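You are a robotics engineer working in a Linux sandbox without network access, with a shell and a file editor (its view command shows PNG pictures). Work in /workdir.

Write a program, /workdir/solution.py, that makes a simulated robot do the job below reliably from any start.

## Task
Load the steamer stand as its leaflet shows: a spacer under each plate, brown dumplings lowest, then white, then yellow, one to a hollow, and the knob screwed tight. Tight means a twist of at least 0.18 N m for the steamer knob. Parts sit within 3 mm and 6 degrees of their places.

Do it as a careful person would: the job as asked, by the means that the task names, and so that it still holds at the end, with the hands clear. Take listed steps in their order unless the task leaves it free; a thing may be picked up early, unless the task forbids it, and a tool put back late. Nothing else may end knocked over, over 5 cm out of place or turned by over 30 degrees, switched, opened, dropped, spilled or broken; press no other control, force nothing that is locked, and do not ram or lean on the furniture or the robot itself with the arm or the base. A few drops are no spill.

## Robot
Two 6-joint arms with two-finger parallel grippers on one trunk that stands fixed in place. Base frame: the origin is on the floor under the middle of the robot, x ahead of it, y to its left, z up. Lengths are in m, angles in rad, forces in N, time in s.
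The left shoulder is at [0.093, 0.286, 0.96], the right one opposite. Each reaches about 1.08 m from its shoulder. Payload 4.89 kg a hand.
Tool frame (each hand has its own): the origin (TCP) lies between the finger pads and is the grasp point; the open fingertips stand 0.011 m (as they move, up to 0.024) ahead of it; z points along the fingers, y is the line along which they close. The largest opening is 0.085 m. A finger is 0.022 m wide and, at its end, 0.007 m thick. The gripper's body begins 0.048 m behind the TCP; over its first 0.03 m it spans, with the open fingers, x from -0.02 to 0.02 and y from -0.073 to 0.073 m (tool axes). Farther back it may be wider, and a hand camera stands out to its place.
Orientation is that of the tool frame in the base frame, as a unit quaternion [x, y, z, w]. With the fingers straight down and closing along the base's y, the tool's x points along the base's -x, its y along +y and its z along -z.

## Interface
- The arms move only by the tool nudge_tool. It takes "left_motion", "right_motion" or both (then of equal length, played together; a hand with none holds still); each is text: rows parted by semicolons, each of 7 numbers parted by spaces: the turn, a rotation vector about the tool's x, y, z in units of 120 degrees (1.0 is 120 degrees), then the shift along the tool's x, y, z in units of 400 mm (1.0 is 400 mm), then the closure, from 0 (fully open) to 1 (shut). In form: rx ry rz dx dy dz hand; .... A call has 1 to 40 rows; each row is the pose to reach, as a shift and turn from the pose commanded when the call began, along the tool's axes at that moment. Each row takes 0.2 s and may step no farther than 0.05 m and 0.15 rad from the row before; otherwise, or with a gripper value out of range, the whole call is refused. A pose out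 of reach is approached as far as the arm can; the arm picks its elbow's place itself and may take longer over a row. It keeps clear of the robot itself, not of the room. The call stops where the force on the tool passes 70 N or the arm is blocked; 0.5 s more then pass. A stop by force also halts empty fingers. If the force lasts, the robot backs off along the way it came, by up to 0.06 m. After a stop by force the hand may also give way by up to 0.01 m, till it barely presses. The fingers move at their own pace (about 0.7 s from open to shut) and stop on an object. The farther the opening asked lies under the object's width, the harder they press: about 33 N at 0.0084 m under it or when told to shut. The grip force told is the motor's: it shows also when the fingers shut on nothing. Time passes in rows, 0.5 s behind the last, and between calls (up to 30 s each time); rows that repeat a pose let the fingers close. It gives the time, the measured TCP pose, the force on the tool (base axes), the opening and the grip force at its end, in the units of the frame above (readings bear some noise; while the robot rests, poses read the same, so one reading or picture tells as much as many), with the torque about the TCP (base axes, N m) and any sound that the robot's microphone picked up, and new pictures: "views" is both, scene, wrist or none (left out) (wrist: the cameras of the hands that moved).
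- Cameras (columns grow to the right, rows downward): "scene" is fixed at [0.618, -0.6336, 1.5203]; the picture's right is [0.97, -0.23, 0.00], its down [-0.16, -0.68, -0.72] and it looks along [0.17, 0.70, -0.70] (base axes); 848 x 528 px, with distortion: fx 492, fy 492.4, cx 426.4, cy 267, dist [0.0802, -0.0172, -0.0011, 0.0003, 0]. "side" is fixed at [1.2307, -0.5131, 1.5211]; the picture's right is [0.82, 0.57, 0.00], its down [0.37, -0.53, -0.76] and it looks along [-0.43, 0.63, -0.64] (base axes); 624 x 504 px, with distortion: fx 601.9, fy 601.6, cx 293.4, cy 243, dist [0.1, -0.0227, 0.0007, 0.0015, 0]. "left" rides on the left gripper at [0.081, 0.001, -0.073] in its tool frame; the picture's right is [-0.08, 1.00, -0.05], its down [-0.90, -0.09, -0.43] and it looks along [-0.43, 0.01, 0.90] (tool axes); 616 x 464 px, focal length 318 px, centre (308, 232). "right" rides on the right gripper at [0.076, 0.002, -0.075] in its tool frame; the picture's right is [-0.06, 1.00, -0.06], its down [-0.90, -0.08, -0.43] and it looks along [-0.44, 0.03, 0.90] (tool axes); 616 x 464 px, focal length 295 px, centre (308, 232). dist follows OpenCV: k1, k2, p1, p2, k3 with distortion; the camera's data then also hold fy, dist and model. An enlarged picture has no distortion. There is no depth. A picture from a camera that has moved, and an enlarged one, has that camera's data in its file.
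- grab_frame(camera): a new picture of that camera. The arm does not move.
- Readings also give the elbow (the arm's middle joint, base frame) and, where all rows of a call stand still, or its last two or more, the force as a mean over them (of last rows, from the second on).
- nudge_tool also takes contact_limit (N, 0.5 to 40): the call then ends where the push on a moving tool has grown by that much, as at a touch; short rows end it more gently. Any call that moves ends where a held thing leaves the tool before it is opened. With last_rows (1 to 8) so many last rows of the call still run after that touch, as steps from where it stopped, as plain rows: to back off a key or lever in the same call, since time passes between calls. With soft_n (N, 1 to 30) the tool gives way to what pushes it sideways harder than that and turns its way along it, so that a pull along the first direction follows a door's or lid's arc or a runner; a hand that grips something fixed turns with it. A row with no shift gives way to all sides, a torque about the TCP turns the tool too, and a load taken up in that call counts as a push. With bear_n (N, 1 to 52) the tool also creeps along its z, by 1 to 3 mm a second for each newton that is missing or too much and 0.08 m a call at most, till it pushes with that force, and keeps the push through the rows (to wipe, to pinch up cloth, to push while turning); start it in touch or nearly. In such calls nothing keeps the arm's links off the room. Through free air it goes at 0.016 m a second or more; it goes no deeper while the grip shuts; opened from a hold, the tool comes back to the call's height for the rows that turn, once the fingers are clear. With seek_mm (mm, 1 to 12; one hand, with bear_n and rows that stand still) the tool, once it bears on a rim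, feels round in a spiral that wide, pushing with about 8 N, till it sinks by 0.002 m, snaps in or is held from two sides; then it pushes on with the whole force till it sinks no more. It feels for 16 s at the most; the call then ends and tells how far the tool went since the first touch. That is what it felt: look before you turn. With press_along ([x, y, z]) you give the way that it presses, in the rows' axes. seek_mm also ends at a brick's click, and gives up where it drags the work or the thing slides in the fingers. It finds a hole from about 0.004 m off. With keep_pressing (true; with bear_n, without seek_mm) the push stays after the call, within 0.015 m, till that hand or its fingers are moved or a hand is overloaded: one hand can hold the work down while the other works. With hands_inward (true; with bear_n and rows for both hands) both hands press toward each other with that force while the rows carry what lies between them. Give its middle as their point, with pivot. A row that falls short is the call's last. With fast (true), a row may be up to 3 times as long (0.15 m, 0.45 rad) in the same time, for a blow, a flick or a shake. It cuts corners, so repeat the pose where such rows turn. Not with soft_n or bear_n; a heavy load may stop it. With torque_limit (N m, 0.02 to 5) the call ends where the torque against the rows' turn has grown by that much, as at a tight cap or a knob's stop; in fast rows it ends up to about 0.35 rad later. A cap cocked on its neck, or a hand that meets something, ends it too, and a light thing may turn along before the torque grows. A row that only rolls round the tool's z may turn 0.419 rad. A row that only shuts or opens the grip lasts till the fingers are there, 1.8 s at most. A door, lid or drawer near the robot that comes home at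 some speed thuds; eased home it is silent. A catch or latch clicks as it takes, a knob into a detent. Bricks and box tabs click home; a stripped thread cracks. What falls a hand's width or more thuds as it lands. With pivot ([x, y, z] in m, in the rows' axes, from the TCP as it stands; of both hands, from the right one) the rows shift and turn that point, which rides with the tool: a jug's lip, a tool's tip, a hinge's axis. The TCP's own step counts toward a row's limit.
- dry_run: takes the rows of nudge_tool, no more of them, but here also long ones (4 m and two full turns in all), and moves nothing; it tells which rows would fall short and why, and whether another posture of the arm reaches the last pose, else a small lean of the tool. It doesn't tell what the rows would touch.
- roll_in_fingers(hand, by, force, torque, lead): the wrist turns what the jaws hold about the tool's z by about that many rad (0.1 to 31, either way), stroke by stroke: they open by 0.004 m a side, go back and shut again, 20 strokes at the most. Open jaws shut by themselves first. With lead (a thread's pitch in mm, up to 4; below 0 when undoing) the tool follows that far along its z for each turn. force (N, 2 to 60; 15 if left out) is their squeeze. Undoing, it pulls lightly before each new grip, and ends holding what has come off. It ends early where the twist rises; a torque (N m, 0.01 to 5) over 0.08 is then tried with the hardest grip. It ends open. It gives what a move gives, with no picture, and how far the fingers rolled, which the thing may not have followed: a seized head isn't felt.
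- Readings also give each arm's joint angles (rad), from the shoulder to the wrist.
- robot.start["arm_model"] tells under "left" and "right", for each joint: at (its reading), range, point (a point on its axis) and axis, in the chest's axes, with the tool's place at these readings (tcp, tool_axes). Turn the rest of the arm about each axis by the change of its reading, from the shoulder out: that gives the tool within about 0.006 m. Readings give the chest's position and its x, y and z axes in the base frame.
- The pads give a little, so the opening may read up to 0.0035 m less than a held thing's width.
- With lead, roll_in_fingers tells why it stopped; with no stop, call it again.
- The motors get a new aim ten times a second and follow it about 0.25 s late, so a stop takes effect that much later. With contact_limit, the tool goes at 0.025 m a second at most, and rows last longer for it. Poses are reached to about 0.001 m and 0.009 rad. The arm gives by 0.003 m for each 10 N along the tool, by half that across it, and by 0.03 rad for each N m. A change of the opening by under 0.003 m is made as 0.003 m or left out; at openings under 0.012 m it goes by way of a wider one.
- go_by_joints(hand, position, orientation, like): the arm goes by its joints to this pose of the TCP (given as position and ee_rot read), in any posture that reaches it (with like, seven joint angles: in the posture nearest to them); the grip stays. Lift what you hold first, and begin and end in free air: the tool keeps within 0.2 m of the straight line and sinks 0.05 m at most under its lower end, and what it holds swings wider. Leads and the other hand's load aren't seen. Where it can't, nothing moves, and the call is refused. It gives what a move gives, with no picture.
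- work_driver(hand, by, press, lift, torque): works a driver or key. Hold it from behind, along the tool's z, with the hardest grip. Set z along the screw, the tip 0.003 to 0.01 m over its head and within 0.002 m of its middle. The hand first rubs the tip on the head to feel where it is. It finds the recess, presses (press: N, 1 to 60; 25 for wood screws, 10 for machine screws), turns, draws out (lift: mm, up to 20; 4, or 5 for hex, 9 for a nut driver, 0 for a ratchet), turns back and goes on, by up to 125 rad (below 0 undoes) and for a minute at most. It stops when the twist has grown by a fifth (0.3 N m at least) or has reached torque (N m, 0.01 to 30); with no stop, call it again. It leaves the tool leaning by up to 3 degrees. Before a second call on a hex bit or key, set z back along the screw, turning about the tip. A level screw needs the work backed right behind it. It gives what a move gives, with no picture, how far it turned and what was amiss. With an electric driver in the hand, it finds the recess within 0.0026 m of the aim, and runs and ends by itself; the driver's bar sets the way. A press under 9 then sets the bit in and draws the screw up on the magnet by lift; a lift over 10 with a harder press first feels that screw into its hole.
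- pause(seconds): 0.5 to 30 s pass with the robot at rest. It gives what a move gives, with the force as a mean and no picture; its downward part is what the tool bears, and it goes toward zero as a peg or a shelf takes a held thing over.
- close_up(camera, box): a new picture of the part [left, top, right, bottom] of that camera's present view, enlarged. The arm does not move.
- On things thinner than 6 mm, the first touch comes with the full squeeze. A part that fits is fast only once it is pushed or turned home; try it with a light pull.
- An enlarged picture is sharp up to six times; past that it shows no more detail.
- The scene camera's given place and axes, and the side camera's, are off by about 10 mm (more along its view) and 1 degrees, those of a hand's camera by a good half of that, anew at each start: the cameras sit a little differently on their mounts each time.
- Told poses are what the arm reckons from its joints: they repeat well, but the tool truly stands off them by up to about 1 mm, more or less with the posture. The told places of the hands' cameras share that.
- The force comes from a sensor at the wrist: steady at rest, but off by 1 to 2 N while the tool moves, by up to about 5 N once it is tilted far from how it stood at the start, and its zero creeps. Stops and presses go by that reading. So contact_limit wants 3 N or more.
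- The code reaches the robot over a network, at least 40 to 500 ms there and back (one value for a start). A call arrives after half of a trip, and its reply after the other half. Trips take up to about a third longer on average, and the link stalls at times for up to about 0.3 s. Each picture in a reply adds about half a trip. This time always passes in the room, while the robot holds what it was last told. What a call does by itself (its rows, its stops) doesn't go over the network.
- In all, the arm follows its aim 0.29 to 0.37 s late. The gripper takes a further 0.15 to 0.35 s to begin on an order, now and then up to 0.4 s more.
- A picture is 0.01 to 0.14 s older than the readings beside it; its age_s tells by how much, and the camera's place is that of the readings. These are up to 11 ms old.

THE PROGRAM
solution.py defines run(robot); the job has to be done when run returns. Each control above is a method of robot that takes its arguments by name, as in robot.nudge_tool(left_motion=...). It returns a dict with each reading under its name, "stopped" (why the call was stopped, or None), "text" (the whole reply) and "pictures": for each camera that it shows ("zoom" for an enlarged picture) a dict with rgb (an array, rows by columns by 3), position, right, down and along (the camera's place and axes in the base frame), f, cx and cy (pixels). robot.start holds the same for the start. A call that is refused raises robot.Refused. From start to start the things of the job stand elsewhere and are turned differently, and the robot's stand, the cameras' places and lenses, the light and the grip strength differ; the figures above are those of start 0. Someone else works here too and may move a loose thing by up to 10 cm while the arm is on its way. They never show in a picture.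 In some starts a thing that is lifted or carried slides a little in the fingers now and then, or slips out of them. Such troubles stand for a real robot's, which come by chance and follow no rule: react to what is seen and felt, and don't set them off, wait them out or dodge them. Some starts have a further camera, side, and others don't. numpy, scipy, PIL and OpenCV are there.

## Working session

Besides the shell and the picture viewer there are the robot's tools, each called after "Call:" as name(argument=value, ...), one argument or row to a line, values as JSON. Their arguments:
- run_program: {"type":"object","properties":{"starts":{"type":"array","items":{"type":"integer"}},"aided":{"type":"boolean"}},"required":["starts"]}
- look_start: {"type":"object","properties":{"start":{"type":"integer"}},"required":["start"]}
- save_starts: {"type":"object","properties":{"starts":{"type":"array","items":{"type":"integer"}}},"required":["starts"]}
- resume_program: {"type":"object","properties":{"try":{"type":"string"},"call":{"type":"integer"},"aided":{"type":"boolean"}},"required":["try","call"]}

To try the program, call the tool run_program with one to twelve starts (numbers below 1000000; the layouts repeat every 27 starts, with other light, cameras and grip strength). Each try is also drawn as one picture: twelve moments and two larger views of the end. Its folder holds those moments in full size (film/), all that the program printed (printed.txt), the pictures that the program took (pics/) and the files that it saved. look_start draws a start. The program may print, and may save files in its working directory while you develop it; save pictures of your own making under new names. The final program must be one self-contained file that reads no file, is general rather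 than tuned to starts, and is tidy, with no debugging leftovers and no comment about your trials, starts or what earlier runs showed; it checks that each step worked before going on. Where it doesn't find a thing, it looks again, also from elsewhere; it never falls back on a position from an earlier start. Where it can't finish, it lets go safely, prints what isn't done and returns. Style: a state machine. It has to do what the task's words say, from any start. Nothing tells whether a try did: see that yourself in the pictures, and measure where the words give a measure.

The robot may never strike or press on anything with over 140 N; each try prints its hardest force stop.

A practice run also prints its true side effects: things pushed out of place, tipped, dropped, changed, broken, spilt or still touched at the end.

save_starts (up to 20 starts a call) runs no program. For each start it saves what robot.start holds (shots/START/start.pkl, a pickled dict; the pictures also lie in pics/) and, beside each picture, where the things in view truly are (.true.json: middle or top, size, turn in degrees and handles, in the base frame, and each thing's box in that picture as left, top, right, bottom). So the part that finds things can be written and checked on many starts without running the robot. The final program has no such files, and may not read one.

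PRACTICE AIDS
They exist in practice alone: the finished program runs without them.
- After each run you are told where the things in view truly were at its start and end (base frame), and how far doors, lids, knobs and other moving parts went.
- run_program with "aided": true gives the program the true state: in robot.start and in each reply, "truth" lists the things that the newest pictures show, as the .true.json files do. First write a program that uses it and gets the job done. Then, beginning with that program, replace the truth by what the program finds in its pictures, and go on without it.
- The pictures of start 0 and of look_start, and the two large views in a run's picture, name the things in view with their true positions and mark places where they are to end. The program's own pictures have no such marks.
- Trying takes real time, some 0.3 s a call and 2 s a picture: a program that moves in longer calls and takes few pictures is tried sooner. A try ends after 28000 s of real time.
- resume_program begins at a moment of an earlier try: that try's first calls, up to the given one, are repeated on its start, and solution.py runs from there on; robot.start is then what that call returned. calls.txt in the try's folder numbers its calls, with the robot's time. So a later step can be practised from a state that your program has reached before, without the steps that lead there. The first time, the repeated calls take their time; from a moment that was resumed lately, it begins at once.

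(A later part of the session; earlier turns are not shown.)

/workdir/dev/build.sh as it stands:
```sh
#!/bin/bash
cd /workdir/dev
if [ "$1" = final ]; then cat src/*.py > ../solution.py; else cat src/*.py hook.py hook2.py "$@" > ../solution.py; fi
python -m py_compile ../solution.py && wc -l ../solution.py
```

Call:
run_program(
  starts=[57,58,75,68],
  aided=true,
)

```text
start 57: the program ran to its end; ended at 1137 s after 733 calls; force stops 0; side effects: none; picture: runs/047_start57/film.png
truly, at the start (base frame, m): steamer stand middle [0.713, -0.121, 0.833], turned 115.0 degrees; spacer tube middle [0.79, -0.582, 0.75], turned 111.0 degrees; steamer plate middle [0.764, 0.118, 0.753], turned -71.0 degrees; jaggery dumpling middle [0.892, -0.28, 0.753], turned -139.0 degrees; jaggery dumpling middle [0.75, -0.371, 0.753], turned 133.0 degrees; jaggery dumpling middle [0.898, -0.337, 0.753], turned 113.0 degrees; jaggery dumpling middle [0.827, -0.291, 0.753], turned -97.0 degrees; spacer tube middle [0.982, -0.331, 0.75], turned 151.0 degrees; steamer plate middle [0.89, 0.358, 0.753], turned 41.0 degrees; rice dumpling middle [0.741, -0.485, 0.758], turned 126.0 degrees; rice dumpling middle [0.828, -0.364, 0.758], turned -22.0 degrees; rice dumpling middle [0.807, -0.419, 0.758], turned -148.0 degrees; rice dumpling middle [0.798, -0.466, 0.758], turned -87.0 degrees; spacer tube middle [0.897, -0.142, 0.75], turned -152.0 degrees; steamer plate middle [1.004, 0.172, 0.753], turned 160.0 degrees; saffron dumpling middle [0.741, -0.295, 0.76], turned 12.0 degrees
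truly, at the end (base frame, m): steamer stand middle [0.714, -0.12, 0.833], turned 115.0 degrees; spacer tube middle [0.714, -0.119, 0.762], turned 140.0 degrees; steamer plate middle [0.714, -0.119, 0.789], turned -90.0 degrees; jaggery dumpling middle [0.715, -0.076, 0.788], turned 131.0 degrees; jaggery dumpling middle [0.759, -0.119, 0.788], turned -32.0 degrees; jaggery dumpling middle [0.714, -0.163, 0.788], turned 159.0 degrees; jaggery dumpling middle [0.671, -0.12, 0.788], turned 9.0 degrees; spacer tube middle [0.715, -0.119, 0.87], turned 172.0 degrees; steamer plate middle [0.715, -0.12, 0.843], turned 0.0 degrees; rice dumpling middle [0.715, -0.162, 0.847], turned -174.0 degrees; rice dumpling middle [0.759, -0.119, 0.847], turned 7.0 degrees; rice dumpling middle [0.714, -0.076, 0.847], turned -100.0 degrees; rice dumpling middle [0.672, -0.12, 0.847], turned -12.0 degrees; spacer tube middle [0.714, -0.119, 0.816], turned -167.0 degrees; steamer plate middle [0.715, -0.12, 0.897], turned 179.0 degrees; saffron dumpling middle [0.715, -0.162, 0.903], turned 57.0 degrees
carry: the brown dumpling is not in the fingers
grasp: the white dumpling is not between the fingers
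Done: the stand is loaded and the knob is tight.

start 58: the program ran to its end; ended at 1089 s after 657 calls; force stops 0; side effects: none; picture: runs/047_start58/film.png
truly, at the start (base frame, m): steamer stand middle [0.794, 0.045, 0.836], turned -5.0 degrees; spacer tube middle [0.887, -0.045, 0.759], turned -166.0 degrees; steamer plate middle [0.805, 0.275, 0.762], turned 61.0 degrees; jaggery dumpling middle [0.76, -0.13, 0.762], turned -172.0 degrees; jaggery dumpling middle [0.812, -0.135, 0.762], turned -1.0 degrees; jaggery dumpling middle [0.781, -0.308, 0.762], turned 101.0 degrees; jaggery dumpling middle [0.876, -0.107, 0.762], turned 166.0 degrees; spacer tube middle [0.667, -0.024, 0.759], turned -100.0 degrees; steamer plate middle [0.804, 0.521, 0.762], turned -52.0 degrees; rice dumpling middle [0.748, -0.173, 0.766], turned -145.0 degrees; rice dumpling middle [0.819, -0.201, 0.767], turned 64.0 degrees; rice dumpling middle [0.753, -0.269, 0.766], turned -161.0 degrees; rice dumpling middle [0.883, -0.221, 0.767], turned 173.0 degrees; spacer tube middle [0.664, -0.075, 0.759], turned 96.0 degrees; steamer plate middle [1.028, 0.296, 0.762], turned -16.0 degrees; saffron dumpling middle [0.807, -0.265, 0.769], turned -122.0 degrees
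truly, at the end (base frame, m): steamer stand middle [0.785, 0.001, 0.836], turned -40.0 degrees; spacer tube middle [0.785, 0.001, 0.87], turned 69.0 degrees; steamer plate middle [0.785, 0.001, 0.845], turned 55.0 degrees; jaggery dumpling middle [0.752, 0.024, 0.794], turned 154.0 degrees; jaggery dumpling middle [0.808, 0.035, 0.794], turned 71.0 degrees; jaggery dumpling middle [0.762, -0.031, 0.794], turned 95.0 degrees; jaggery dumpling middle [0.817, -0.022, 0.794], turned 87.0 degrees; spacer tube middle [0.785, 0.001, 0.82], turned -125.0 degrees; steamer plate middle [0.785, 0.001, 0.795], turned -125.0 degrees; rice dumpling middle [0.762, -0.032, 0.849], turned -135.0 degrees; rice dumpling middle [0.818, -0.022, 0.849], turned 44.0 degrees; rice dumpling middle [0.752, 0.023, 0.849], turned -165.0 degrees; rice dumpling middle [0.808, 0.034, 0.849], turned -163.0 degrees; spacer tube middle [0.785, 0.001, 0.77], turned 53.0 degrees; steamer plate middle [0.785, 0.001, 0.895], turned -35.0 degrees; saffron dumpling middle [0.818, -0.02, 0.901], turned -141.0 degrees
Done: the stand is loaded and the knob is tight.

start 75: the program ran to its end; ended at 1286 s after 750 calls; force stops 0; side effects: none; picture: runs/047_start75/film.png
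truly, at the start (base frame, m): steamer stand middle [0.858, -0.108, 0.826], turned -7.0 degrees; spacer tube middle [1.009, -0.201, 0.747], turned -137.0 degrees; steamer plate middle [0.737, 0.075, 0.75], turned -50.0 degrees; jaggery dumpling middle [0.738, -0.301, 0.751], turned -13.0 degrees; jaggery dumpling middle [0.787, -0.263, 0.751], turned -160.0 degrees; jaggery dumpling middle [0.802, -0.307, 0.751], turned 68.0 degrees; jaggery dumpling middle [0.872, -0.303, 0.751], turned -86.0 degrees; spacer tube middle [0.703, -0.063, 0.747], turned -3.0 degrees; steamer plate middle [0.775, 0.334, 0.75], turned -48.0 degrees; rice dumpling middle [0.734, -0.244, 0.755], turned 19.0 degrees; rice dumpling middle [0.847, -0.448, 0.755], turned -111.0 degrees; rice dumpling middle [0.792, -0.368, 0.755], turned 167.0 degrees; rice dumpling middle [0.806, -0.425, 0.755], turned -23.0 degrees; spacer tube middle [0.742, -0.525, 0.747], turned 79.0 degrees; steamer plate middle [0.918, 0.089, 0.75], turned -39.0 degrees; saffron dumpling middle [0.876, -0.25, 0.757], turned 130.0 degrees
truly, at the end (base frame, m): steamer stand middle [0.829, -0.105, 0.826], turned -18.0 degrees; spacer tube middle [0.829, -0.104, 0.861], turned 176.0 degrees; steamer plate middle [0.829, -0.105, 0.835], turned -93.0 degrees; jaggery dumpling middle [0.787, -0.104, 0.783], turned 31.0 degrees; jaggery dumpling middle [0.83, -0.064, 0.783], turned -164.0 degrees; jaggery dumpling middle [0.828, -0.145, 0.783], turned 141.0 degrees; jaggery dumpling middle [0.871, -0.107, 0.783], turned -41.0 degrees; spacer tube middle [0.829, -0.105, 0.81], turned -20.0 degrees; steamer plate middle [0.829, -0.105, 0.784], turned -92.0 degrees; rice dumpling middle [0.828, -0.146, 0.839], turned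 -42.0 degrees; rice dumpling middle [0.831, -0.064, 0.839], turned -69.0 degrees; rice dumpling middle [0.869, -0.107, 0.839], turned 166.0 degrees; rice dumpling middle [0.787, -0.103, 0.839], turned -11.0 degrees; spacer tube middle [0.828, -0.105, 0.759], turned 97.0 degrees; steamer plate middle [0.828, -0.105, 0.886], turned -93.0 degrees; saffron dumpling middle [0.83, -0.064, 0.892], turned 174.0 degrees
approach: the white dumpling is not where it was
Done: the stand is loaded and the knob is tight.

start 68: the program ran to its end; ended at 1321 s after 713 calls; force stops 0; side effects: none; picture: runs/047_start68/film.png
truly, at the start (base frame, m): steamer stand middle [0.835, -0.074, 0.823], turned -110.0 degrees; spacer tube middle [0.717, -0.245, 0.745], turned -4.0 degrees; steamer plate middle [0.782, 0.121, 0.748], turned -47.0 degrees; jaggery dumpling middle [0.822, -0.424, 0.748], turned 150.0 degrees; jaggery dumpling middle [0.777, -0.29, 0.748], turned 74.0 degrees; jaggery dumpling middle [0.864, -0.459, 0.748], turned 87.0 degrees; jaggery dumpling middle [0.832, -0.499, 0.748], turned -94.0 degrees; spacer tube middle [0.929, -0.142, 0.745], turned -123.0 degrees; steamer plate middle [0.801, 0.289, 0.748], turned -35.0 degrees; rice dumpling middle [0.805, -0.38, 0.753], turned 137.0 degrees; rice dumpling middle [0.912, -0.376, 0.753], turned -24.0 degrees; rice dumpling middle [0.926, -0.462, 0.753], turned -70.0 degrees; rice dumpling middle [0.887, -0.269, 0.753], turned 79.0 degrees; spacer tube middle [0.675, -0.213, 0.745], turned -42.0 degrees; steamer plate middle [1.018, 0.165, 0.748], turned -88.0 degrees; saffron dumpling middle [0.828, -0.27, 0.755], turned -61.0 degrees
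truly, at the end (base frame, m): steamer stand middle [0.815, -0.06, 0.823], turned -178.0 degrees; spacer tube middle [0.815, -0.06, 0.807], turned -68.0 degrees; steamer plate middle [0.815, -0.06, 0.833], turned -129.0 degrees; jaggery dumpling middle [0.842, -0.028, 0.781], turned 172.0 degrees; jaggery dumpling middle [0.789, -0.091, 0.781], turned -10.0 degrees; jaggery dumpling middle [0.784, -0.035, 0.781], turned 93.0 degrees; jaggery dumpling middle [0.847, -0.086, 0.781], turned -73.0 degrees; spacer tube middle [0.815, -0.06, 0.858], turned 102.0 degrees; steamer plate middle [0.815, -0.06, 0.782], turned -129.0 degrees; rice dumpling middle [0.847, -0.086, 0.836], turned 83.0 degrees; rice dumpling middle [0.786, -0.038, 0.836], turned -80.0 degrees; rice dumpling middle [0.789, -0.092, 0.836], turned -108.0 degrees; rice dumpling middle [0.842, -0.03, 0.836], turned 9.0 degrees; spacer tube middle [0.816, -0.06, 0.756], turned -119.0 degrees; steamer plate middle [0.815, -0.06, 0.884], turned -130.0 degrees; saffron dumpling middle [0.839, -0.028, 0.89], turned -146.0 degrees
lift: the plate is not in the fingers
Done: the stand is loaded and the knob is tight.
```

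```bash
cd /workdir/runs; for r in 047_start*; do echo == $r; ls $r | head -12 | tr '\n' ' '; echo; grep -il knob $r/*.txt; done; cat /workdir/dev/lg.py | head -30
```

```text
== 047_start57
bench0053.pkl bench0255.pkl bench0452.pkl calls.txt f001_calibrate_stand.jpg f002_calibrate_stand.jpg f003_calibrate_stand.jpg f004_calibrate_plate.jpg f005_calibrate_plate.jpg f006_calibrate_plate.jpg f007_calibrate_brown.jpg f008_calibrate_brown.jpg 
047_start57/log.txt
047_start57/printed.txt
== 047_start58
bench0053.pkl calls.txt f001_calibrate_stand.jpg f002_calibrate_stand.jpg f003_calibrate_stand.jpg f004_calibrate_plate.jpg f005_calibrate_plate.jpg f006_calibrate_plate.jpg f007_calibrate_brown.jpg f008_calibrate_brown.jpg f009_calibrate_brown.jpg f010_calibrate_brown.jpg 
047_start58/log.txt
047_start58/printed.txt
== 047_start68
bench0053.pkl bench0499.pkl calls.txt f001_calibrate_stand.jpg f002_calibrate_stand.jpg f003_calibrate_stand.jpg f004_calibrate_plate.jpg f005_calibrate_plate.jpg f006_calibrate_plate.jpg f007_calibrate_brown.jpg f008_calibrate_brown.jpg f009_calibrate_brown.jpg 
047_start68/log.txt
047_start68/printed.txt
== 047_start75
bench0065.pkl bench0462.pkl calls.txt f001_calibrate_stand.jpg f002_calibrate_stand.jpg f003_calibrate_stand.jpg f004_calibrate_plate.jpg f005_calibrate_plate.jpg f006_calibrate_plate.jpg f007_calibrate_brown.jpg f008_calibrate_brown.jpg f009_calibrate_brown.jpg 
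047_start75/log.txt
047_start75/printed.txt
import sys,glob,re
d=glob.glob('/workdir/runs/'+sys.argv[1])[0]; a,b=int(sys.argv[2]),int(sys.argv[3]); pat=sys.argv[4] if len(sys.argv)>4 else ''; n=0
for l in open(d+'/log.txt'):
    m=re.match(r'([A-Z_]+)  #(\d+)',l)
    if m: n=int(m[2])
    if a<=n<=b and (m or re.search(pat,l)): print(re.sub(' +',' ',l.rstrip())[:190])
```

```bash
cd /workdir/runs; for r in 047_start*; do echo == $r; grep -i "errand" $r/log.txt | grep -i -E "knob|loads=False|False" | cut -c1-150 | head -8; done; sed -n 1,5p 047_start57/log.txt | cut -c1-150; grep -n -i errand /workdir/dev/hook*.py | head
```

```text
== 047_start57
== 047_start58
== 047_start68
== 047_start75
CALIBRATE  #0 t=0.0
  fit1 stand q=0.76 at [ 0.7129 -0.1204  0.8328] moved [ 712.9 -120.4    0.3] tilt 0.0 truth: d=[-0.1  0.6 -0.2] tilt=0
  fit2 stand q=0.24 at [ 0.8419 -0.4531  0.8315] moved [ 841.9 -453.1   -1. ] tilt 0.0 
  fit3 stand q=0.23 at [0.7742 0.1163 0.8391] moved [774.2 116.3   6.6] tilt 0.0 
  fit4 plate q=0.72 at [0.8902 0.3575 0.753 ] moved [ 0.7 -0.5  0. ] tilt 0.0 truth: d=[ 0.2 -0.5 -0. ] tilt=0
/workdir/dev/hook2.py:38:        e=self.errand
/workdir/dev/hook2.py:48:    e=self.errand; k=(e.thing.shape.name[0],len(self.bench.stack))
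/workdir/dev/hook2.py:59:    if self.errand.loads and len(self.bench.stack) in _OFFS:
```

```bash
cd /workdir/runs; sed -n 30,46p ../dev/hook2.py | cut -c1-200; for r in 047_start*; do echo == $r; grep -v "fit" $r/log.txt | grep -i -E "knob" | cut -c1-150 | head -8; done
```

```text
    f=getattr(Job,name)
    def g(self):
        _G['state']=name; t=_time.process_time(); log('%s  #%d t=%s'%(name.upper(),_G['tap'].n,self.body.readings['time_s']))
        try: r=f(self)
        except Exception as e: log('  !!',repr(e) if isinstance(e,Setback) else _tb.format_exc()); raise
        finally:
            if name in('calibrate','survey') and self.bench:
                b=self.bench; _pk.dump(dict(table=b.table,scale=b.scale,relief=np.float16(b.relief),room=np.float16(b.room),n=len(b.stack),things=[(x.shape.name,x.pose.at,x.pose.axes,x.scale) for x in
        e=self.errand
        if name=='plan' and e: log('  ',e.arm.name,e.thing.shape.name,np.round(e.thing.middle,3),'att',np.round(attitude_angles(e.pick.axes)/DEG),'load' if e.loads else 'aside %s'%np.round(e.seats[0],
        if name in('grasp','carry','lower'): log('   gap %.1f squeeze %.1f force %s att %s'%(e.arm.gap()*1e3,e.arm.squeeze(),e.arm.reading('ft_force'),np.round(attitude_angles(e.arm.pose().axes)/DEG,1
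        if name=='lower': log('   placed off by',np.round(((e.arm.pose()@self.hold).at-self.target.at)*1e3,2),'aim',np.round(((e.arm.aim()@self.hold).at-self.target.at)*1e3,2))
        return r
    setattr(Job,name,g)
for _s in State:
    if _s is not State.DONE: _wrap(_s.name.lower())
_DROPS={}
== 047_start57
   right knob [ 1.035 -0.364  0.756] att [-0. 15.  0.] aside [ 0.62  -0.27   0.738] cpu 3.1
   right knob [ 0.62  -0.271  0.756] att [-0. -0.  0.] load cpu 0.1
   right knob [ 0.715 -0.12   0.93 ] att [-0. -0.  0.] load cpu 0.0
== 047_start58
   right knob [ 1.019 -0.392  0.765] att [-10.  15.   0.] aside [ 0.68  -0.165  0.748] cpu 3.8
   right knob [ 0.68  -0.165  0.765] att [15. -0.  0.] load cpu 0.1
   right knob [0.785 0.001 0.926] att [15. -0.  0.] load cpu 0.0
== 047_start68
   right knob [ 0.662 -0.31   0.751] att [-0. -0.  0.] load cpu 0.1
   right knob [ 0.815 -0.06   0.915] att [-0. -0.  0.] load cpu 0.0
== 047_start75
   right knob [ 0.983 -0.365  0.754] att [-0. 15.  0.] aside [ 0.68  -0.18   0.736] cpu 3.3
  scrutinised knob q0.82 5 pics tilt 0 
   right knob [ 0.681 -0.183  0.754] att [10. -0.  0.] load cpu 0.1
   right knob [ 0.828 -0.104  0.918] att [10. -0.  0.] load cpu 0.0
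```

```bash
cd /workdir/runs; for r in 047_start57 047_start58 047_start75 044_start75; do echo == $r; grep -E "^   (left|right) " $r/log.txt | awk '{k=($0 ~ /aside/)?"*":""; printf "%s%s ", substr($2,1,2), k}'; echo; done
```

```text
== 047_start57
kn* sp pl br br br br sp pl wh wh wh wh wh sp pl ye ye ye ye kn kn 
== 047_start58
st* kn* sp pl br br br br sp pl wh wh wh wh sp pl ye ye ye ye ye ye kn kn 
== 047_start75
st* kn* sp pl br br br br sp pl wh wh wh wh wh sp pl ye ye ye ye kn kn 
== 044_start75
st* kn* sp pl br br br br br br br sp pl wh wh wh wh sp 
```

```bash
cd /workdir/dev; cp -r src src_bak7; ./build.sh final; cat src/10_arm.py
```

```text
2178 ../solution.py
"""Loads the steamer stand: spacer, plate and four dumplings, three times over, then the knob.

Lengths are in metres and angles in radians unless a name says otherwise.
"""
import contextlib
import dataclasses
import enum
import functools
import itertools

import cv2
import numpy as np
from scipy import ndimage
from scipy.spatial.distance import cdist
from scipy.spatial.transform import Rotation

MM = 0.001
DEG = np.pi / 180
UP = np.array([0.0, 0.0, 1.0])


class Setback(Exception):
    """A step did not work out, but may be tried again."""


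# ---------------------------------------------------------------- geometry

def norm(v):
    return np.sqrt(np.einsum("...i,...i", v, v))


def unit(v):
    return v / np.maximum(norm(v), 1e-12)[..., None]


def cross(a, b):
    return a[..., [1, 2, 0]] * b[..., [2, 0, 1]] - a[..., [2, 0, 1]] * b[..., [1, 2, 0]]


def level(v):
    return v * (1, 1, 0)


def wrap(angle, period=2 * np.pi):
    return (angle + period / 2) % period - period / 2


def heading(angle):
    return np.stack([np.cos(angle), np.sin(angle), np.zeros_like(angle)], -1)


def bearing(v):
    return np.arctan2(v[..., 1], v[..., 0])


def turn(vector):
    return Rotation.from_rotvec(vector).as_matrix()


def angle_between(a, b):
    return np.arccos(np.clip(a @ b, -1, 1))


def swing(a, b):
    """The shortest rotation that takes direction a to direction b."""
    axis = cross(a, b)
    if norm(axis) < 1e-9:
        axis = cross(a, np.eye(3)[np.argmin(np.abs(a))])
    return turn(unit(axis) * angle_between(a, b))


def attitude(yaw, lean=0.0, roll=0.0):
    """Tool axes: the fingers point down and, by lean, toward yaw; the camera is behind them."""
    (cy, cl, cr), (sy, sl, sr) = np.cos([yaw, lean, roll]), np.sin([yaw, lean, roll])
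    return (np.array([[cy, -sy, 0], [sy, cy, 0], [0, 0, 1]])
            @ np.array([[cl, 0, -sl], [0, 1, 0], [sl, 0, cl]])
            @ np.array([[-1, 0, 0], [0, cr, sr], [0, sr, -cr]]))


def attitude_angles(axes):
    return np.array([bearing(-axes[:, 0]), np.arcsin(np.clip(-axes[2, 0], -1, 1)),
                     np.arctan2(axes[2, 1], -axes[2, 2])])


def apply_homography(matrix, points):
    mapped = points @ matrix[:, :2].T + matrix[:, 2]
    return mapped[..., :2] / mapped[..., 2:]


class Pose:
    """A place and three axes."""

    def __init__(self, at, axes=np.eye(3)):
        self.at, self.axes = np.array(at, float), np.array(axes, float)

    def __matmul__(self, other):
        return Pose(self.at + self.axes @ other.at, self.axes @ other.axes)

    def inverse(self):
        back = np.linalg.inv(self.axes)
        return Pose(-back @ self.at, back)

    def map(self, points):
        return points @ self.axes.T + self.at

    def shifted(self, by):
        return Pose(self.at + by, self.axes)

    def at_height(self, z):
        return self.shifted(UP * (z - self.at[2]))

    def turned(self, rotation, about):
        return Pose(about + rotation @ (self.at - about), rotation @ self.axes)

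    def righted(self):
        return self.turned(swing(self.axis, UP), self.at)

    @property
    def axis(self):
        return self.axes[:, 2]

    @property
    def tilt(self):
        return angle_between(self.axis, UP)


# ---------------------------------------------------------------- arms and cameras

FULL_GAP, JAW_STEP, LEAST_SQUEEZE_N = 0.0852, 3 * MM, 0.35
UPPER_ARM, FOREARM, WRIST_SIDE, WRIST_LINK, TOOL_LENGTH = 0.425, 0.392, 0.1339, 0.1, 0.242
PICTURE_SIZE = np.array([616, 464])


def fingertip(gap):
    """How far the fingertips stand ahead of the TCP at this opening."""
    return np.sqrt(0.0572 ** 2 - (gap / 2 - 0.0064) ** 2) - 0.0333


def finger_boxes(gap):
    """The fingers' pads, backs and links in the tool frame, each by two opposite corners."""
    tip, inner = fingertip(gap), gap / 2
    boxes = np.array([[(-0.011, inner, tip - 0.0375), (0.011, inner + 0.007, tip)],
                      [(-0.011, inner, tip - 0.0375), (0.011, inner + 0.012, tip - 0.008)],
                      [(-0.02, inner, -0.09), (0.02, 0.06 + 0.15 * gap, tip - 0.06)],
                      [(-0.02, inner, tip - 0.06), (0.02, inner + 0.032, tip - 0.0375)]])
    return np.concatenate([boxes, boxes * (1, -1, 1)])


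@functools.lru_cache
def hand_balls(gap):
    """The gripper and its camera as balls in the tool frame: rows of centre and radius."""
    boxes = [(box, 6 * MM, 0) if k % 4 < 2 else (box, 10 * MM, MM) for k, box in enumerate(finger_boxes(gap))]
    boxes += [(((-0.055, -0.018, -0.122), (-0.032, 0.018, -0.083)), 7 * MM, MM),
              (((0.066, -0.021, -0.112), (0.105, 0.021, -0.07)), 10 * MM, 5 * MM),
              (((0.03, -0.021, -0.125), (0.09, 0.021, -0.11)), 10 * MM, 3 * MM)]
    balls = [(0, 0, z, 0.0385 if z > -0.15 else 0.044) for z in np.arange(-0.24, -0.075, 0.01)]
    for (low, high), spacing, radius in boxes:
        balls += itertools.product(*(np.linspace(a, b, int(abs(b - a) / spacing) + 2) for a, b in zip(low, high)),
                                   [radius])
    return np.array(balls)


def log_colours(rgb):
    return np.log(rgb.astype(np.float32) + 12)


class Picture:
    """A hand camera's picture. Pixel centres lie at whole numbers."""

    def __init__(self, arm, data, cast=0.0):
        self.arm, self.rgb, self.cast = arm, np.ascontiguousarray(data["rgb"]), cast
        self.focal, self.centre = data["f"], np.array([data["cx"], data["cy"]]) - 0.5
        left, _, right = np.linalg.svd(np.stack([data["right"], data["down"], data["along"]], 1))
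        self.told = Pose(data["position"], left @ right)
        self.told_tool = arm.told_pose()
        self.joints = arm.joint_lines(self.told_tool)
        self.hands = [(hand, hand.told_pose(), hand.gap()) for hand in arm.body.arms]
        self.correct()

    def correct(self):
        """Places the camera by the arm's present calibration."""
        self.pose = self.arm.deviation(self.joints) @ self.told @ self.arm.mount_error

    def project(self, points):
        seen = (points - self.pose.at) @ self.pose.axes
        return self.focal * seen[..., :2] / np.maximum(seen[..., 2:], 1e-3) + self.centre

    def rays(self, pixels):
        flat = (np.asarray(pixels, float) - self.centre) / self.focal
        return flat @ self.pose.axes[:, :2].T + self.pose.axis

    def on_level(self, pixels, z):
        rays = self.rays(pixels)
        return self.pose.at + rays * (z - self.pose.at[2]) / np.minimum(rays[..., 2:], -1e-3)

    def pixels_per_metre(self, point):
        return self.focal / max((point - self.pose.at) @ self.pose.axis, 1e-3)

    def shows(self, points, margin=0):
        pixels = self.project(points)
        return np.all((pixels > margin) & (pixels < np.array(self.rgb.shape[1::-1]) - 1 - margin), -1)

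    def homography(self, z, pose=None):
        """From (x, y) on the level z to pixels."""
        pose = pose or self.pose
        lens = np.array([[self.focal, 0, self.centre[0]], [0, self.focal, self.centre[1]], [0, 0, 1]])
        return lens @ pose.axes.T @ np.column_stack([np.eye(3)[:, :2], UP * z - pose.at])


class Arm:
    """One arm with its gripper and camera. Poses given to it and by it are calibrated ones."""

    def __init__(self, body, name):
        self.body, self.name = body, name
        self.side = 1 if name == "left" else -1
        start = body.robot.start
        self.base = np.array(start["chest position"]) + start["arm_model"][name]["point"][0]
        self.joint_errors, self.mount_error = np.zeros(5), Pose(np.zeros(3))
        self.commanded, self.opening = self.told_pose(), self.gap()
        self.table_colour, self.close_up_cast, self.tones, self.frames = np.zeros(3), np.zeros(3), {}, 1
        self.lens = Picture(self, start["pictures"][name])
        self.mount = self.lens.told_tool.inverse() @ self.lens.told

    def reading(self, name):
        return self.body.readings[f"{self.name}_{name}"]

    def gap(self):
        return self.reading("finger_gap")

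    def squeeze(self):
        return self.reading("finger_force")

    def told_pose(self):
        return Pose(self.reading("position"), Rotation.from_quat(self.reading("ee_rot")).as_matrix())

    def calibrated(self, told):
        return self.deviation(self.joint_lines(told)) @ told

    def pose(self):
        return self.calibrated(self.told_pose())

    def aim(self):
        """The commanded pose; the arm rests within a millimetre of it."""
        return self.calibrated(self.commanded)

    def reckon(self, commanded):
        """Keeps track of the commanded pose, which the readings show only to within the arm's play."""
        miss = commanded.inverse() @ self.told_pose()
        twist = Rotation.from_matrix(miss.axes).as_rotvec()
        share = 0.2 if norm(miss.at) < 2.5 * MM and norm(twist) < 2 * DEG else 1
        self.commanded = commanded @ Pose(share * miss.at, turn(share * twist))

    def azimuth(self, pose):
        offset = pose.at - TOOL_LENGTH * pose.axis - self.base
        return bearing(offset) + self.side * np.arcsin(min(WRIST_SIDE / norm(offset[:2]), 1))

    def joint_lines(self, pose):
        """A point on each of the first five joints' axes, and those axes."""
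        outward = heading(self.azimuth(pose))
        across = np.array([-outward[1], outward[0], 0])
        link = unit(cross(pose.axis, across))
        flange = pose.at - TOOL_LENGTH * pose.axis
        wrist = flange - WRIST_LINK * link + self.side * WRIST_SIDE * across
        span = norm(wrist - self.base)
        rise = np.arctan2(wrist[2] - self.base[2], (wrist - self.base) @ outward) + np.arccos(
            min((span ** 2 + UPPER_ARM ** 2 - FOREARM ** 2) / (2 * span * UPPER_ARM), 1))
        elbow = self.base + UPPER_ARM * (np.cos(rise) * outward + np.sin(rise) * UP)
        return (np.array([self.base, self.base, elbow, wrist, flange]),
                np.array([UP, across, across, across, link]))

    def deviation(self, joint_lines):
        """What the joints' zero errors do to the hand in this posture."""
        points, axes = joint_lines
        return Pose(self.joint_errors @ cross(points, axes), turn(self.joint_errors @ axes))

    def reaches(self, pose, reserve=0.006):
        points, axes = self.joint_lines(pose)
        return (0.25 < norm(points[3] - self.base) < UPPER_ARM + FOREARM - reserve
                and angle_between(-pose.axes[:, 0], axes[4]) < 165 * DEG
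                and abs(pose.axis @ axes[1]) < 0.9)

    def within_reach(self, pose):
        """The pose, drawn toward the shoulder as far as the arm needs."""
        for _ in range(200):
            if norm(self.joint_lines(pose)[0][3] - self.base) < UPPER_ARM + FOREARM - 0.003:
                break
            pose = pose.shifted(0.004 * unit(level(self.base - pose.at)))
        return pose

    def balls(self, pose, gap):
        """The hand, the wrist and the forearm at this pose: rows of centre and radius."""
        hand = hand_balls(round(gap, 3))
        (_, _, elbow, wrist, flange), axes = self.joint_lines(pose)
        corners = elbow, wrist, flange - WRIST_LINK * axes[4], flange
        links = np.concatenate([np.linspace(a, b, 8) for a, b in zip(corners, corners[1:])])
        return np.r_[np.c_[pose.map(hand[:, :3]), hand[:, 3]], np.c_[links, np.full(len(links), 0.075)]]

    def coordinates(self, pose):
        """Place and attitude angles, with the yaw counted within the wrist's range."""
        angles, azimuth = attitude_angles(pose.axes), self.azimuth(pose)
        angles[0] = azimuth + wrap(angles[0] - azimuth)
        return np.r_[pose.at, angles]

    def path(self, waypoints, step, start=None):
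        poses, here = [], self.coordinates(start or self.aim())
        for waypoint in waypoints:
            change = self.coordinates(waypoint) - here
            count = int(np.ceil(max(norm(change[:3]) / step, norm(change[3:]) / 0.13, 1)))
            for i in range(1, count + 1):
                values = here + change * i / count
                poses.append(self.within_reach(Pose(values[:3], attitude(*values[3:]))))
            here = here + change
        return poses

    def commands(self, waypoints, step):
        """The path in the arm's own reckoning."""
        poses = [self.deviation(self.joint_lines(pose)).inverse() @ pose for pose in self.path(waypoints, step)]
        return poses or [self.commanded]

    def rows(self, poses):
        origin, closure = self.commanded.inverse(), np.clip(1 - self.opening / FULL_GAP, 0, 1)
        steps = [origin @ pose for pose in poses]
        return "; ".join(" ".join(f"{value:.6f}" for value in (
            *Rotation.from_matrix(step.axes).as_rotvec() / (120 * DEG), *step.at / 0.4, closure))
            for step in steps)

    def move(self, *waypoints, opening=None, **options):
        """Goes through the waypoints; returns why it stopped short, or None."""
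        if opening is not None:
            self.opening = opening
        return self.body.move({self: waypoints}, **options)

    def set_opening(self, opening):
        self.move(opening=opening)

    def close_to(self, opening):
        """Sets the opening and waits while the jaws rebound; returns the gap at which they rest."""
        for _ in range(4):
            if not self.move(opening=opening) and self.gap() < opening + JAW_STEP:
                break
        return self.gap()

    def mean_squeeze(self):
        readings = []
        for _ in range(4):
            self.move()
            readings.append(self.squeeze())
        return np.mean(readings)

    def pinch(self, width):
        """Closes gently to that width, and anew to a lesser one if no squeeze is felt.

        The jaws come to a rest, and then make the least step that they can.
        """
        wide = self.opening
        for width in width - np.arange(4) * MM:
            self.close_to(wide)
            rested = self.close_to(width + JAW_STEP)
            for share in (0.53, 0.6, 0.67, 0.77, 0.87, 1):
                if self.close_to(width + (1 - share) * JAW_STEP) < rested - 0.3 * JAW_STEP:
                    break
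            if self.mean_squeeze() > LEAST_SQUEEZE_N:
                break

    def seek_down(self):
        """Bears down lightly and feels for a way on."""
        self.move(settle=2, bear_n=8, seek_mm=2.5, press_along=(-self.commanded.axes[2]).tolist())
        self.reckon(self.told_pose())

    def roll(self, **options):
        """Turns what the jaws hold, and lets go; returns why it ended early, or an empty text."""
        stopped = self.body.call("roll_in_fingers", hand=self.name, **options)
        self.reckon(self.told_pose())
        self.opening = self.gap()
        return stopped or ""

    def picture(self):
        """A plain picture: the mean of as many frames as the camera's noise calls for."""
        frames = [self.body.robot.grab_frame(camera=self.name)["pictures"][self.name] for _ in range(self.frames)]
        rgb = np.mean([frame["rgb"] for frame in frames], 0).round().astype(np.uint8)
        return Picture(self, dict(frames[-1], rgb=rgb))

    def close_up(self, point, radius):
        """An enlarged picture of the ball of that radius about the point."""
        seen = (self.pose() @ self.mount).inverse().map(point)
        depth = max(seen[2], 0.02)
        half = max(self.lens.focal * radius * norm(seen) / depth ** 2, PICTURE_SIZE[1] / 12)
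        half = half * PICTURE_SIZE / PICTURE_SIZE[1]
        if half[1] > 0.45 * PICTURE_SIZE[1]:
            return self.picture()
        middle = np.clip(self.lens.focal * seen[:2] / depth + self.lens.centre, half, PICTURE_SIZE - half)
        return self.enlarged([int(round(value)) for value in (*middle - half, *middle + half)])

    def enlarged(self, box):
        reply = self.body.robot.close_up(camera=self.name, box=box)
        return Picture(self, reply["pictures"]["zoom"], self.close_up_cast)

    def learn_noise(self):
        first, second = (log_colours(self.picture().rgb).mean(2) for _ in range(2))
        self.frames = min(int(self.frames * np.var(first - second) / 0.03 ** 2) + 1, 4)

    def learn_close_up_cast(self):
        """Sees how the colours of enlarged pictures differ from those of plain ones."""
        left, top, right, bottom = box = [int(value) for value in (*PICTURE_SIZE // 8, *PICTURE_SIZE * 7 // 8)]
        plain = self.picture().rgb[top:bottom, left:right]
        enlarged = cv2.resize(self.enlarged(box).rgb, plain.shape[1::-1], interpolation=cv2.INTER_AREA)
        self.close_up_cast = np.mean(log_colours(enlarged) - log_colours(plain), (0, 1))


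class Body:
    """The link to the robot, with its newest readings."""

    def __init__(self, robot):
        self.robot, self.readings, self.arms = robot, robot.start, ()
        self.left, self.right = self.arms = Arm(self, "left"), Arm(self, "right")

    def other(self, arm):
        return self.right if arm is self.left else self.left

    def call(self, control, **arguments):
        self.readings = getattr(self.robot, control)(**arguments)
        return self.readings["stopped"]

    def move(self, waypoints, step=0.04, settle=0, **options):
        """Moves one arm or both; returns why they stopped short, or None."""
        paths = {arm: arm.commands(points, step) for arm, points in waypoints.items()}
        length = max(map(len, paths.values())) + settle
        for first in range(0, length, 40):
            parts = {arm: (path + path[-1:] * length)[first:min(first + 40, length)] for arm, path in paths.items()}
            stopped = self.call("nudge_tool", **options,
                                **{f"{arm.name}_motion": arm.rows(part) for arm, part in parts.items()})
            for arm, part in parts.items():
                arm.reckon(arm.told_pose() if stopped else part[-1])
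            if stopped:
                return stopped
        return None
```

```bash
cd /workdir/dev; cat src/15_shapes.py src/20_cal.py; awk 'length>120' ../solution.py; python -m pyflakes ../solution.py 2>&1 | head
```

```text
# ---------------------------------------------------------------- the things of the job

STEEL = (0.5, 0.17, -0.04)


def tones(logs):
    """Brightness, red over green and green over blue, of colours given as logarithms against the table's."""
    return np.stack([logs.mean(-1), logs[..., 0] - logs[..., 1], logs[..., 1] - logs[..., 2]], -1)


def likeness(logs, tone):
    """How well the colours match the tone, from 0 to 1."""
    spread = np.r_[0.4, 0.07 + 0.16 * np.abs(np.subtract(tone, STEEL)[1:])]
    return np.exp(-0.5 * norm((tones(logs) - np.float32(tone)) / np.float32(spread)) ** 2)


class Shape:
    """A solid of revolution about z, given in mm at its nominal size.

    pieces: convex profiles of (radius, height); rings: creases (x, y, z, radius, slopes of the normals of
    the faces that show them, in degrees); detail: how closely real things follow the profiles;
    grips: how high over its foot the fingertips may end, best first; width: across it there;
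    tone: its colour, roughly;
    clear: the share of its outline that close-ups show at least, if it is there.
    """
    CELL = 0.25 * MM

    def __init__(self, name, pieces, grips, width, clear, rings=(), detail=0.12, tone=STEEL, soft=False):
        self.name, self.clear, self.tone, self.soft, self.detail = name, clear, tone, soft, detail * MM
        self.grips, self.width = np.array(grips) * MM, width * MM
        profiles = [np.array(piece) * MM for piece in pieces]
        self.radius, self.height = np.concatenate(profiles).max(0)
        self.waist = np.mean([z for r, z in np.concatenate(profiles) if r > 0.95 * self.radius])
        circle = heading(np.linspace(0, 2 * np.pi, 72, endpoint=False))
        self.pieces = [np.concatenate([r * circle + z * UP for r, z in profile]) for profile in profiles]
        self.rings = [((r * circle + (x, y, z)) * MM, np.array(slopes) * DEG) for x, y, z, r, *slopes in rings]
        section = np.zeros((1200, 600), np.uint8)
        for profile in profiles:
            corners = np.concatenate([profile, profile[::-1] * (-1, 1)]) / self.CELL + (0, 200)
            cv2.fillPoly(section, [np.round(corners).astype(np.int32)], 1)
        outside, inside = (cv2.distanceTransform(mask, cv2.DIST_L2, cv2.DIST_MASK_PRECISE)
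                           for mask in (1 - section, section))
        self.section = self.CELL * (outside - inside + section)


QUARTERS = heading(np.arange(4) * 90 * DEG)
HOLLOWS = (43.7 * QUARTERS + 3 * UP) * MM
COLLAR_HEIGHT = 12.4 * MM


def tube_end(radius, z, side):
    """The creases of a chamfered tube's upper (side 1) or lower (side -1) end."""
    return [(0, 0, z - side * depth, r, *(side * np.array(slopes))) for depth, r, *slopes in
            ((0.7, radius, 0, 45), (0, radius - 0.7, 45, 90), (0, 5.1, 90), (0.7, 4.4, 90, 135))]


STAND = Shape("stand", [[(67.5, 0), (67.5, 5.5), (15.5, 12.4)], [(4, 12.4), (4, 189.3), (2.6, 190.7)]],
              grips=[150], width=8, clear=0.38,
              rings=[(0, 0, 5.5, 67.5, 0, 82), (0, 0, 12.4, 15.5, 90), (0, 0, 190.7, 2.6, 45, 90)])
SPACER = Shape("spacer", [[(9.3, 0), (10, 0.7), (10, 23.3), (9.3, 24)]],
               grips=[9], width=20, clear=0.5, rings=tube_end(10, 24, 1) + tube_end(10, 0, -1))
PLATE = Shape("plate", [[(77.2, 10.8), (78, 12), (77.2, 13)], [(11, 12.4), (11, 29.3), (10.3, 30)]],
              grips=[14.2], width=22, clear=0.38,
              rings=tube_end(11, 30, 1) + [(43.7 * x, 43.7 * y, 12.4, 25.1, 90) for x, y, _ in QUARTERS]
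              + [(r * x, r * y, 12.4, 2.3, 90) for r in (50.5, 62.7) for x, y, _ in QUARTERS @ turn(45 * DEG * UP)])
KNOB = Shape("knob", [[(9.5, 0), (9.5, 16)], [(9.5, 16), (14.5, 20.5), (15.6, 24), (15.6, 34), (13.3, 37)]],
             grips=[19, 23], width=31, clear=0.5, rings=[(0, 0, 37, 13.3, 40, 90), (0, 0, 0, 4.4, -90)],
             detail=0.35, tone=(-0.42, 0.17, -0.07))
BROWN = Shape("brown dumpling",
              [[(12, 0), (16.8, 3.3), (18.1, 8), (18.1, 13.6), (16.8, 18), (12.7, 21.2), (3, 22.2)]],
              grips=[6.5, 10.8], width=36, clear=0.66, detail=0.35, tone=(0, 0.5, 0.31), soft=True)
WHITE = Shape("white dumpling",
              [[(16.8 * np.cos(a), 14.55 + 16.8 * np.sin(a)) for a in np.arange(-60, 90, 12) * DEG]],
              grips=[8.5, 11], width=34, clear=0.6, detail=0.3, tone=(0.75, 0.18, -0.05), soft=True)
YELLOW = Shape("yellow dumpling", [[(14, 0), (16.1, 2), (17.5, 8.5), (16.9, 14), (13.9, 20.5), (1.2, 35.5)]],
               grips=[6, 7.5, 10.8], width=35.2, clear=0.55, detail=0.45, tone=(0.3, 0.33, 0.64), soft=True)
DUMPLINGS = BROWN, WHITE, YELLOW
MAY_BE_UPSIDE_DOWN = KNOB, WHITE, YELLOW


class Thing:
    """A shape at a pose; the pose's origin is the middle of its foot."""

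    def __init__(self, shape, pose, scale):
        self.shape, self.pose, self.scale = shape, pose, scale

    @property
    def height(self):
        return self.shape.height * self.scale

    @property
    def radius(self):
        return self.shape.radius * self.scale

    @property
    def width(self):
        """Across a grip. A rigid thing that lies may be taken by its ends."""
        by_ends = self.lies and self.shape in (SPACER, KNOB)
        return self.height if by_ends else self.shape.width * self.scale

    @property
    def extent(self):
        return np.hypot(self.radius, self.height / 2)

    @property
    def middle(self):
        return self.pose.map(UP * self.height / 2)

    @property
    def waist(self):
        """The middle of its widest part."""
        return self.pose.map(UP * self.shape.waist * self.scale)

    @property
    def lowest(self):
        return min(self.pose.at[2], self.span(UP)[0])

    @property
    def lies(self):
        return self.pose.tilt > 25 * DEG

    @property
    def top(self):
        return self.pose.map(UP * self.height)

    def at_pose(self, pose):
        return Thing(self.shape, pose, self.scale)

    def span(self, direction):
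        """Where it begins and ends along the direction."""
        along = self.pose.map(np.concatenate(self.shape.pieces) * self.scale) @ direction
        return np.array([along.min(), along.max()])

    def hull(self):
        """Points round it, down to the level of its foot."""
        points = np.concatenate(self.shape.pieces)[::4] * self.scale
        return self.pose.map(points if self.lies else np.r_[points, level(points)])

    def pointed(self, direction):
        """Its pose, turned about its waist till its axis has that direction."""
        return self.pose.turned(swing(self.pose.axis, direction), self.waist)

    def spins(self, period, step):
        """Its pose, turned about its own axis by each step of the period."""
        return [self.pose @ Pose(np.zeros(3), turn(spin * UP)) for spin in np.arange(0, period - step / 2, step)]

    def distance(self, points):
        """From its surface to each point; negative inside."""
        local = (points - self.pose.at) @ self.pose.axes / (self.scale * Shape.CELL)
        cells = np.stack([local[..., 2] + 200.5, np.hypot(local[..., 0], local[..., 1]) + 0.5], -1)
        inside = np.clip(cells, 0, np.array(self.shape.section.shape) - 1)
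        rows, columns = np.moveaxis(inside.astype(int), -1, 0)
        return self.scale * (self.shape.section[rows, columns] + 0.7 * Shape.CELL * norm(cells - inside))

    def hides(self, points, eye):
        rays, hidden = unit(eye - points), np.zeros(len(points), bool)
        nearest = np.sum((self.middle - points) * rays, 1)
        chord = np.sqrt(np.maximum(self.extent ** 2 - norm(self.middle - points) ** 2 + nearest ** 2, 0))
        levels = (np.array([[0], [self.height]]) - (points - self.pose.at) @ self.pose.axis) / (
            rays @ self.pose.axis + 1e-9)
        enter = np.maximum(np.maximum(nearest - chord, levels.min(0)), MM)
        leave = np.min([nearest + chord, levels.max(0), norm(eye - points)], 0)
        through = leave > enter
        if through.any():
            samples = points[through] + np.linspace(enter[through], leave[through], 32)[..., None] * rays[through]
            hidden[through] = self.distance(samples).min(0) < -0.4 * MM
        return hidden

    def outline(self, picture):
        """Points on the edges that face the camera, and the edges' normals in the picture."""
        points, normals = [], []
        for corners, slopes in [(piece, ()) for piece in self.shape.pieces] + self.shape.rings:
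            corners = self.pose.map(corners * self.scale)
            pixels = picture.project(corners)
            hull = cv2.convexHull(pixels.astype(np.float32), returnPoints=False)[:, 0]
            hull = np.append(hull, hull[0])
            sides = np.diff(corners[hull], axis=0)
            run = np.append(0, np.cumsum(norm(sides)))
            count = int(160 * np.sqrt(run[-1])) + 1
            part, side = np.modf(np.interp((np.arange(count) + 0.5) * run[-1] / count, run, np.arange(len(run))))
            side, facing = side.astype(int), np.ones(count, bool)
            edge = corners[hull[side]] + part[:, None] * sides[side]
            for slope in slopes:
                face = np.cos(slope) * unit(edge - corners.mean(0)) + np.sin(slope) * self.pose.axis
                facing &= np.sum(face * unit(picture.pose.at - edge), 1) > 0.02
            points.append(edge[facing])
            normals.append(unit(np.diff(pixels[hull], axis=0)[side[facing], ::-1] * (1, -1)))
        return np.concatenate(points), np.concatenate(normals)

# ---------------------------------------------------------------- calibration on the table's grain

class Grid:
    """A raster over the ground within the arms' reach: columns along x, rows along y."""
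    LOW, HIGH = np.array([0.42, -0.95]), np.array([1.3, 0.95])

    def __init__(self, cell):
        self.cell = cell
        self.size = tuple(int(n) for n in np.round((self.HIGH - self.LOW) / cell))
        self.to_ground = np.array([[cell, 0, self.LOW[0]], [0, cell, self.LOW[1]], [0, 0, 1]])

    def places(self):
        lines = [np.float32(low + self.cell * np.arange(count)) for low, count in zip(self.LOW, self.size)]
        return np.stack(np.meshgrid(*lines), -1)

    def within(self, radius, point):
        return norm(self.places - np.float32(point[:2])) < radius

    def distance_to(self, mask):
        return self.cell * cv2.distanceTransform((~mask).astype(np.uint8), cv2.DIST_L2, 5)

    def index(self, points):
        cells = np.round((points[..., :2] - self.LOW) / self.cell).astype(int)
        cells = np.clip(cells, 0, np.array(self.size) - 1)
        return cells[..., 1], cells[..., 0]

    def from_above(self, picture, layer, z):
        """A layer of a picture as it would lie on the level z; zero where it is not seen."""
        matrix = picture.homography(z) @ self.to_ground
        flat = cv2.warpPerspective(layer.astype(np.float32), matrix, self.size,
                                   flags=cv2.INTER_LINEAR | cv2.WARP_INVERSE_MAP)
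        columns, rows = np.arange(self.size[0]), np.arange(self.size[1])[:, None]
        flat[matrix[2, 0] * columns + matrix[2, 1] * rows + matrix[2, 2] < 0.02] = 0
        return flat


def pixel_grid(picture):
    return np.stack(np.meshgrid(*map(np.arange, picture.rgb.shape[1::-1])), -1)


def table_mask(picture, z):
    """The pixels that have the hue which is most common before the robot."""
    logs = np.log(cv2.GaussianBlur(picture.rgb.astype(np.float32), (0, 0), 1.5) + 6)
    hue = logs[..., 1:] - logs[..., :1]
    ground = picture.on_level(pixel_grid(picture), z)
    ahead = (ground[..., 0] > 0.6) & (ground[..., 0] < 1.05) & (np.abs(ground[..., 1]) < 0.6)
    counts, edges, _ = np.histogram2d(*hue[ahead].T, 100, [[-1, 1], [-1, 1]])
    peak = np.unravel_index(cv2.GaussianBlur(counts, (0, 0), 1.5).argmax(), counts.shape)
    return norm(hue - (edges[list(peak)] + 0.01)) < 0.1


def table_grain(picture, grid, z):
    """The table's fine mottle from above, and where it is seen."""
    near = norm(picture.on_level(pixel_grid(picture), z) - picture.pose.at) < 0.7
    mask = cv2.erode((table_mask(picture, z) & near).astype(np.uint8), np.ones((7, 7)), borderValue=0)
    seen = (grid.from_above(picture, mask, z) > 0.99).astype(np.float32)
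    flat = grid.from_above(picture, np.log(picture.rgb.mean(2) + 6), z) * seen
    fine, coarse = (cv2.GaussianBlur(flat, (0, 0), s) / (cv2.GaussianBlur(seen, (0, 0), s) + 1e-6)
                    for s in (1.2, 5))
    return np.round(128 + 127 * np.clip((fine - coarse) / 0.04, -1, 1) * seen).astype(np.uint8), seen > 0


def table_height_by_parallax(first, second, guess):
    """The table's height from two pictures taken a level shift apart."""
    grid = Grid(1.5 * MM)
    spectra = [np.fft.rfft2(table_grain(picture, grid, guess)[0] - 128.0) for picture in (first, second)]
    match = np.fft.irfft2(spectra[1] * spectra[0].conj(), grid.size[::-1])
    match = ndimage.maximum_filter(match, 5, mode="wrap")
    eye, shift = first.pose.at[2], (second.pose.at - first.pose.at)[:2]
    heights = guess + np.arange(-0.15, 0.15, MM)
    cells = np.round(np.outer((guess - heights) / (eye - heights), shift) / grid.cell).astype(int)
    scores = match[cells[:, 1], cells[:, 0]]
    return np.median(heights[scores == scores.max()])


def match_grain(pictures, z, search, least):
    """Pixels that show the same spot of the table: (picture, picture, pixels, pixels) for each pair.

    search: how far apart they may fall, in mm; least: the least correlation that counts.
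    """
    grid, half = Grid(MM), 24
    grains = [table_grain(picture, grid, z) for picture in pictures]
    whole = [cv2.blur(seen.astype(np.float32), (2 * half, 2 * half))[::40, ::40] > 0.9 for _, seen in grains]
    pairs = []
    for i, j in itertools.combinations(range(len(pictures)), 2):
        spots, wide, found = np.argwhere(whole[i] & whole[j]) * 40, half + search, []
        spots = spots[np.all((spots >= wide) & (spots < np.array(grid.size[::-1]) - wide), 1)]
        for v, u in spots[::len(spots) // 40 + 1]:
            score = cv2.matchTemplate(grains[j][0][v - wide:v + wide + 1, u - wide:u + wide + 1],
                                      grains[i][0][v - half:v + half + 1, u - half:u + half + 1],
                                      cv2.TM_CCOEFF_NORMED)
            _, best, _, (a, b) = cv2.minMaxLoc(score)
            if best > least and 0 < min(a, b) and max(a, b) < 2 * search:
                found.append((u, v, u + a - search + peak_offset(*score[b, a - 1:a + 2]),
                              v + b - search + peak_offset(*score[b - 1:b + 2, a])))
        if len(found) > 3:
            found = np.array(found)
            pairs.append((i, j, *(apply_homography(pictures[k].homography(z) @ grid.to_ground, cells)
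                                  for k, cells in ((i, found[:, :2]), (j, found[:, 2:])))))
    return pairs


def peak_offset(before, peak, after):
    return 0.5 * (before - after) / np.minimum(before - 2 * peak + after, -1e-9)


def calibrate(arms, pictures, z):
    """Fits the cameras' mounts and the joints' zeros; returns the table's height and the misfit."""
    arm_spread = np.r_[6 * MM, 6 * MM, 10 * MM, [0.012] * 3, [0.002] * 5]
    picture_spread = np.r_[[0.15 * MM] * 3, [0.0004] * 3]

    def adopt(values):
        for arm, errors in zip(arms, values[1:23].reshape(2, 11) * arm_spread):
            arm.mount_error, arm.joint_errors = Pose(errors[:3], turn(errors[3:6])), errors[6:]
        for picture in pictures:
            picture.correct()
        return z + values[0] * 0.03

    def spots(values):
        """Where the matched pixels fall on the table, as seen in the first and the second picture."""
        height = adopt(values)
        back = np.linalg.inv([picture.homography(height, picture.pose @ Pose(jitter[:3], turn(jitter[3:])))
                              for picture, jitter in zip(pictures, values[23:].reshape(-1, 6) * picture_spread)])
        mapped = np.einsum("snij,snj->sni", back[source][..., :2], pixels) + back[source][..., 2]
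        return mapped[..., :2] / mapped[..., 2:]

    def misses(values):
        return np.subtract(*spots(values))

    def slopes(values):
        matrix, steps = np.zeros((source.shape[1], 2, len(values))), 1e-3 * np.eye(len(values))
        present, rows = spots(values), np.arange(source.shape[1])
        for k in range(23):
            matrix[:, :, k] = np.subtract(*(spots(values + steps[k]) - present))
        for k in range(23, 29):
            first, second = spots(values + steps[k::6].sum(0)) - present
            matrix[rows, :, k + 6 * source[0]], matrix[rows, :, k + 6 * source[1]] = first, -second
        return matrix / 1e-3

    values = np.zeros(23 + 6 * len(pictures))
    for search, least, tolerances in ((30, 0.2, (30, 10, 5, 3, 1)), (4, 0.12, (1, 0.5, 0.5, 0.4))):
        pairs = match_grain(pictures, adopt(values), search, least)
        if any(sum(pictures[i].arm is arm is pictures[j].arm for i, j, _, _ in pairs) < 8 for arm in arms):
            raise Setback("the table's grain is not seen in enough pictures")
        source = np.concatenate([np.full((len(a), 2), (i, j)) for i, j, a, _ in pairs]).T
        pixels = np.concatenate([np.stack(pair[2:]) for pair in pairs], 1)
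        for tolerance in np.array(tolerances) * MM:
            miss = misses(values)
            weights = 1 / np.hypot(tolerance, norm(miss))[:, None]
            matrix = (slopes(values) * weights[..., None]).reshape(-1, len(values))
            values -= np.linalg.solve(matrix.T @ matrix + np.eye(len(values)),
                                      matrix.T @ (miss * weights).ravel() + values)
    misfit = np.median(norm(misses(values)))
    for arm in arms:
        mounts = [p.told_tool.inverse() @ p.told for p in pictures if p.arm is arm]
        arm.mount = Pose(np.mean([m.at for m in mounts], 0),
                         Rotation.from_matrix([m.axes for m in mounts]).mean().as_matrix()) @ arm.mount_error
    return adopt(values), misfit
python3.13: No module named pyflakes
```

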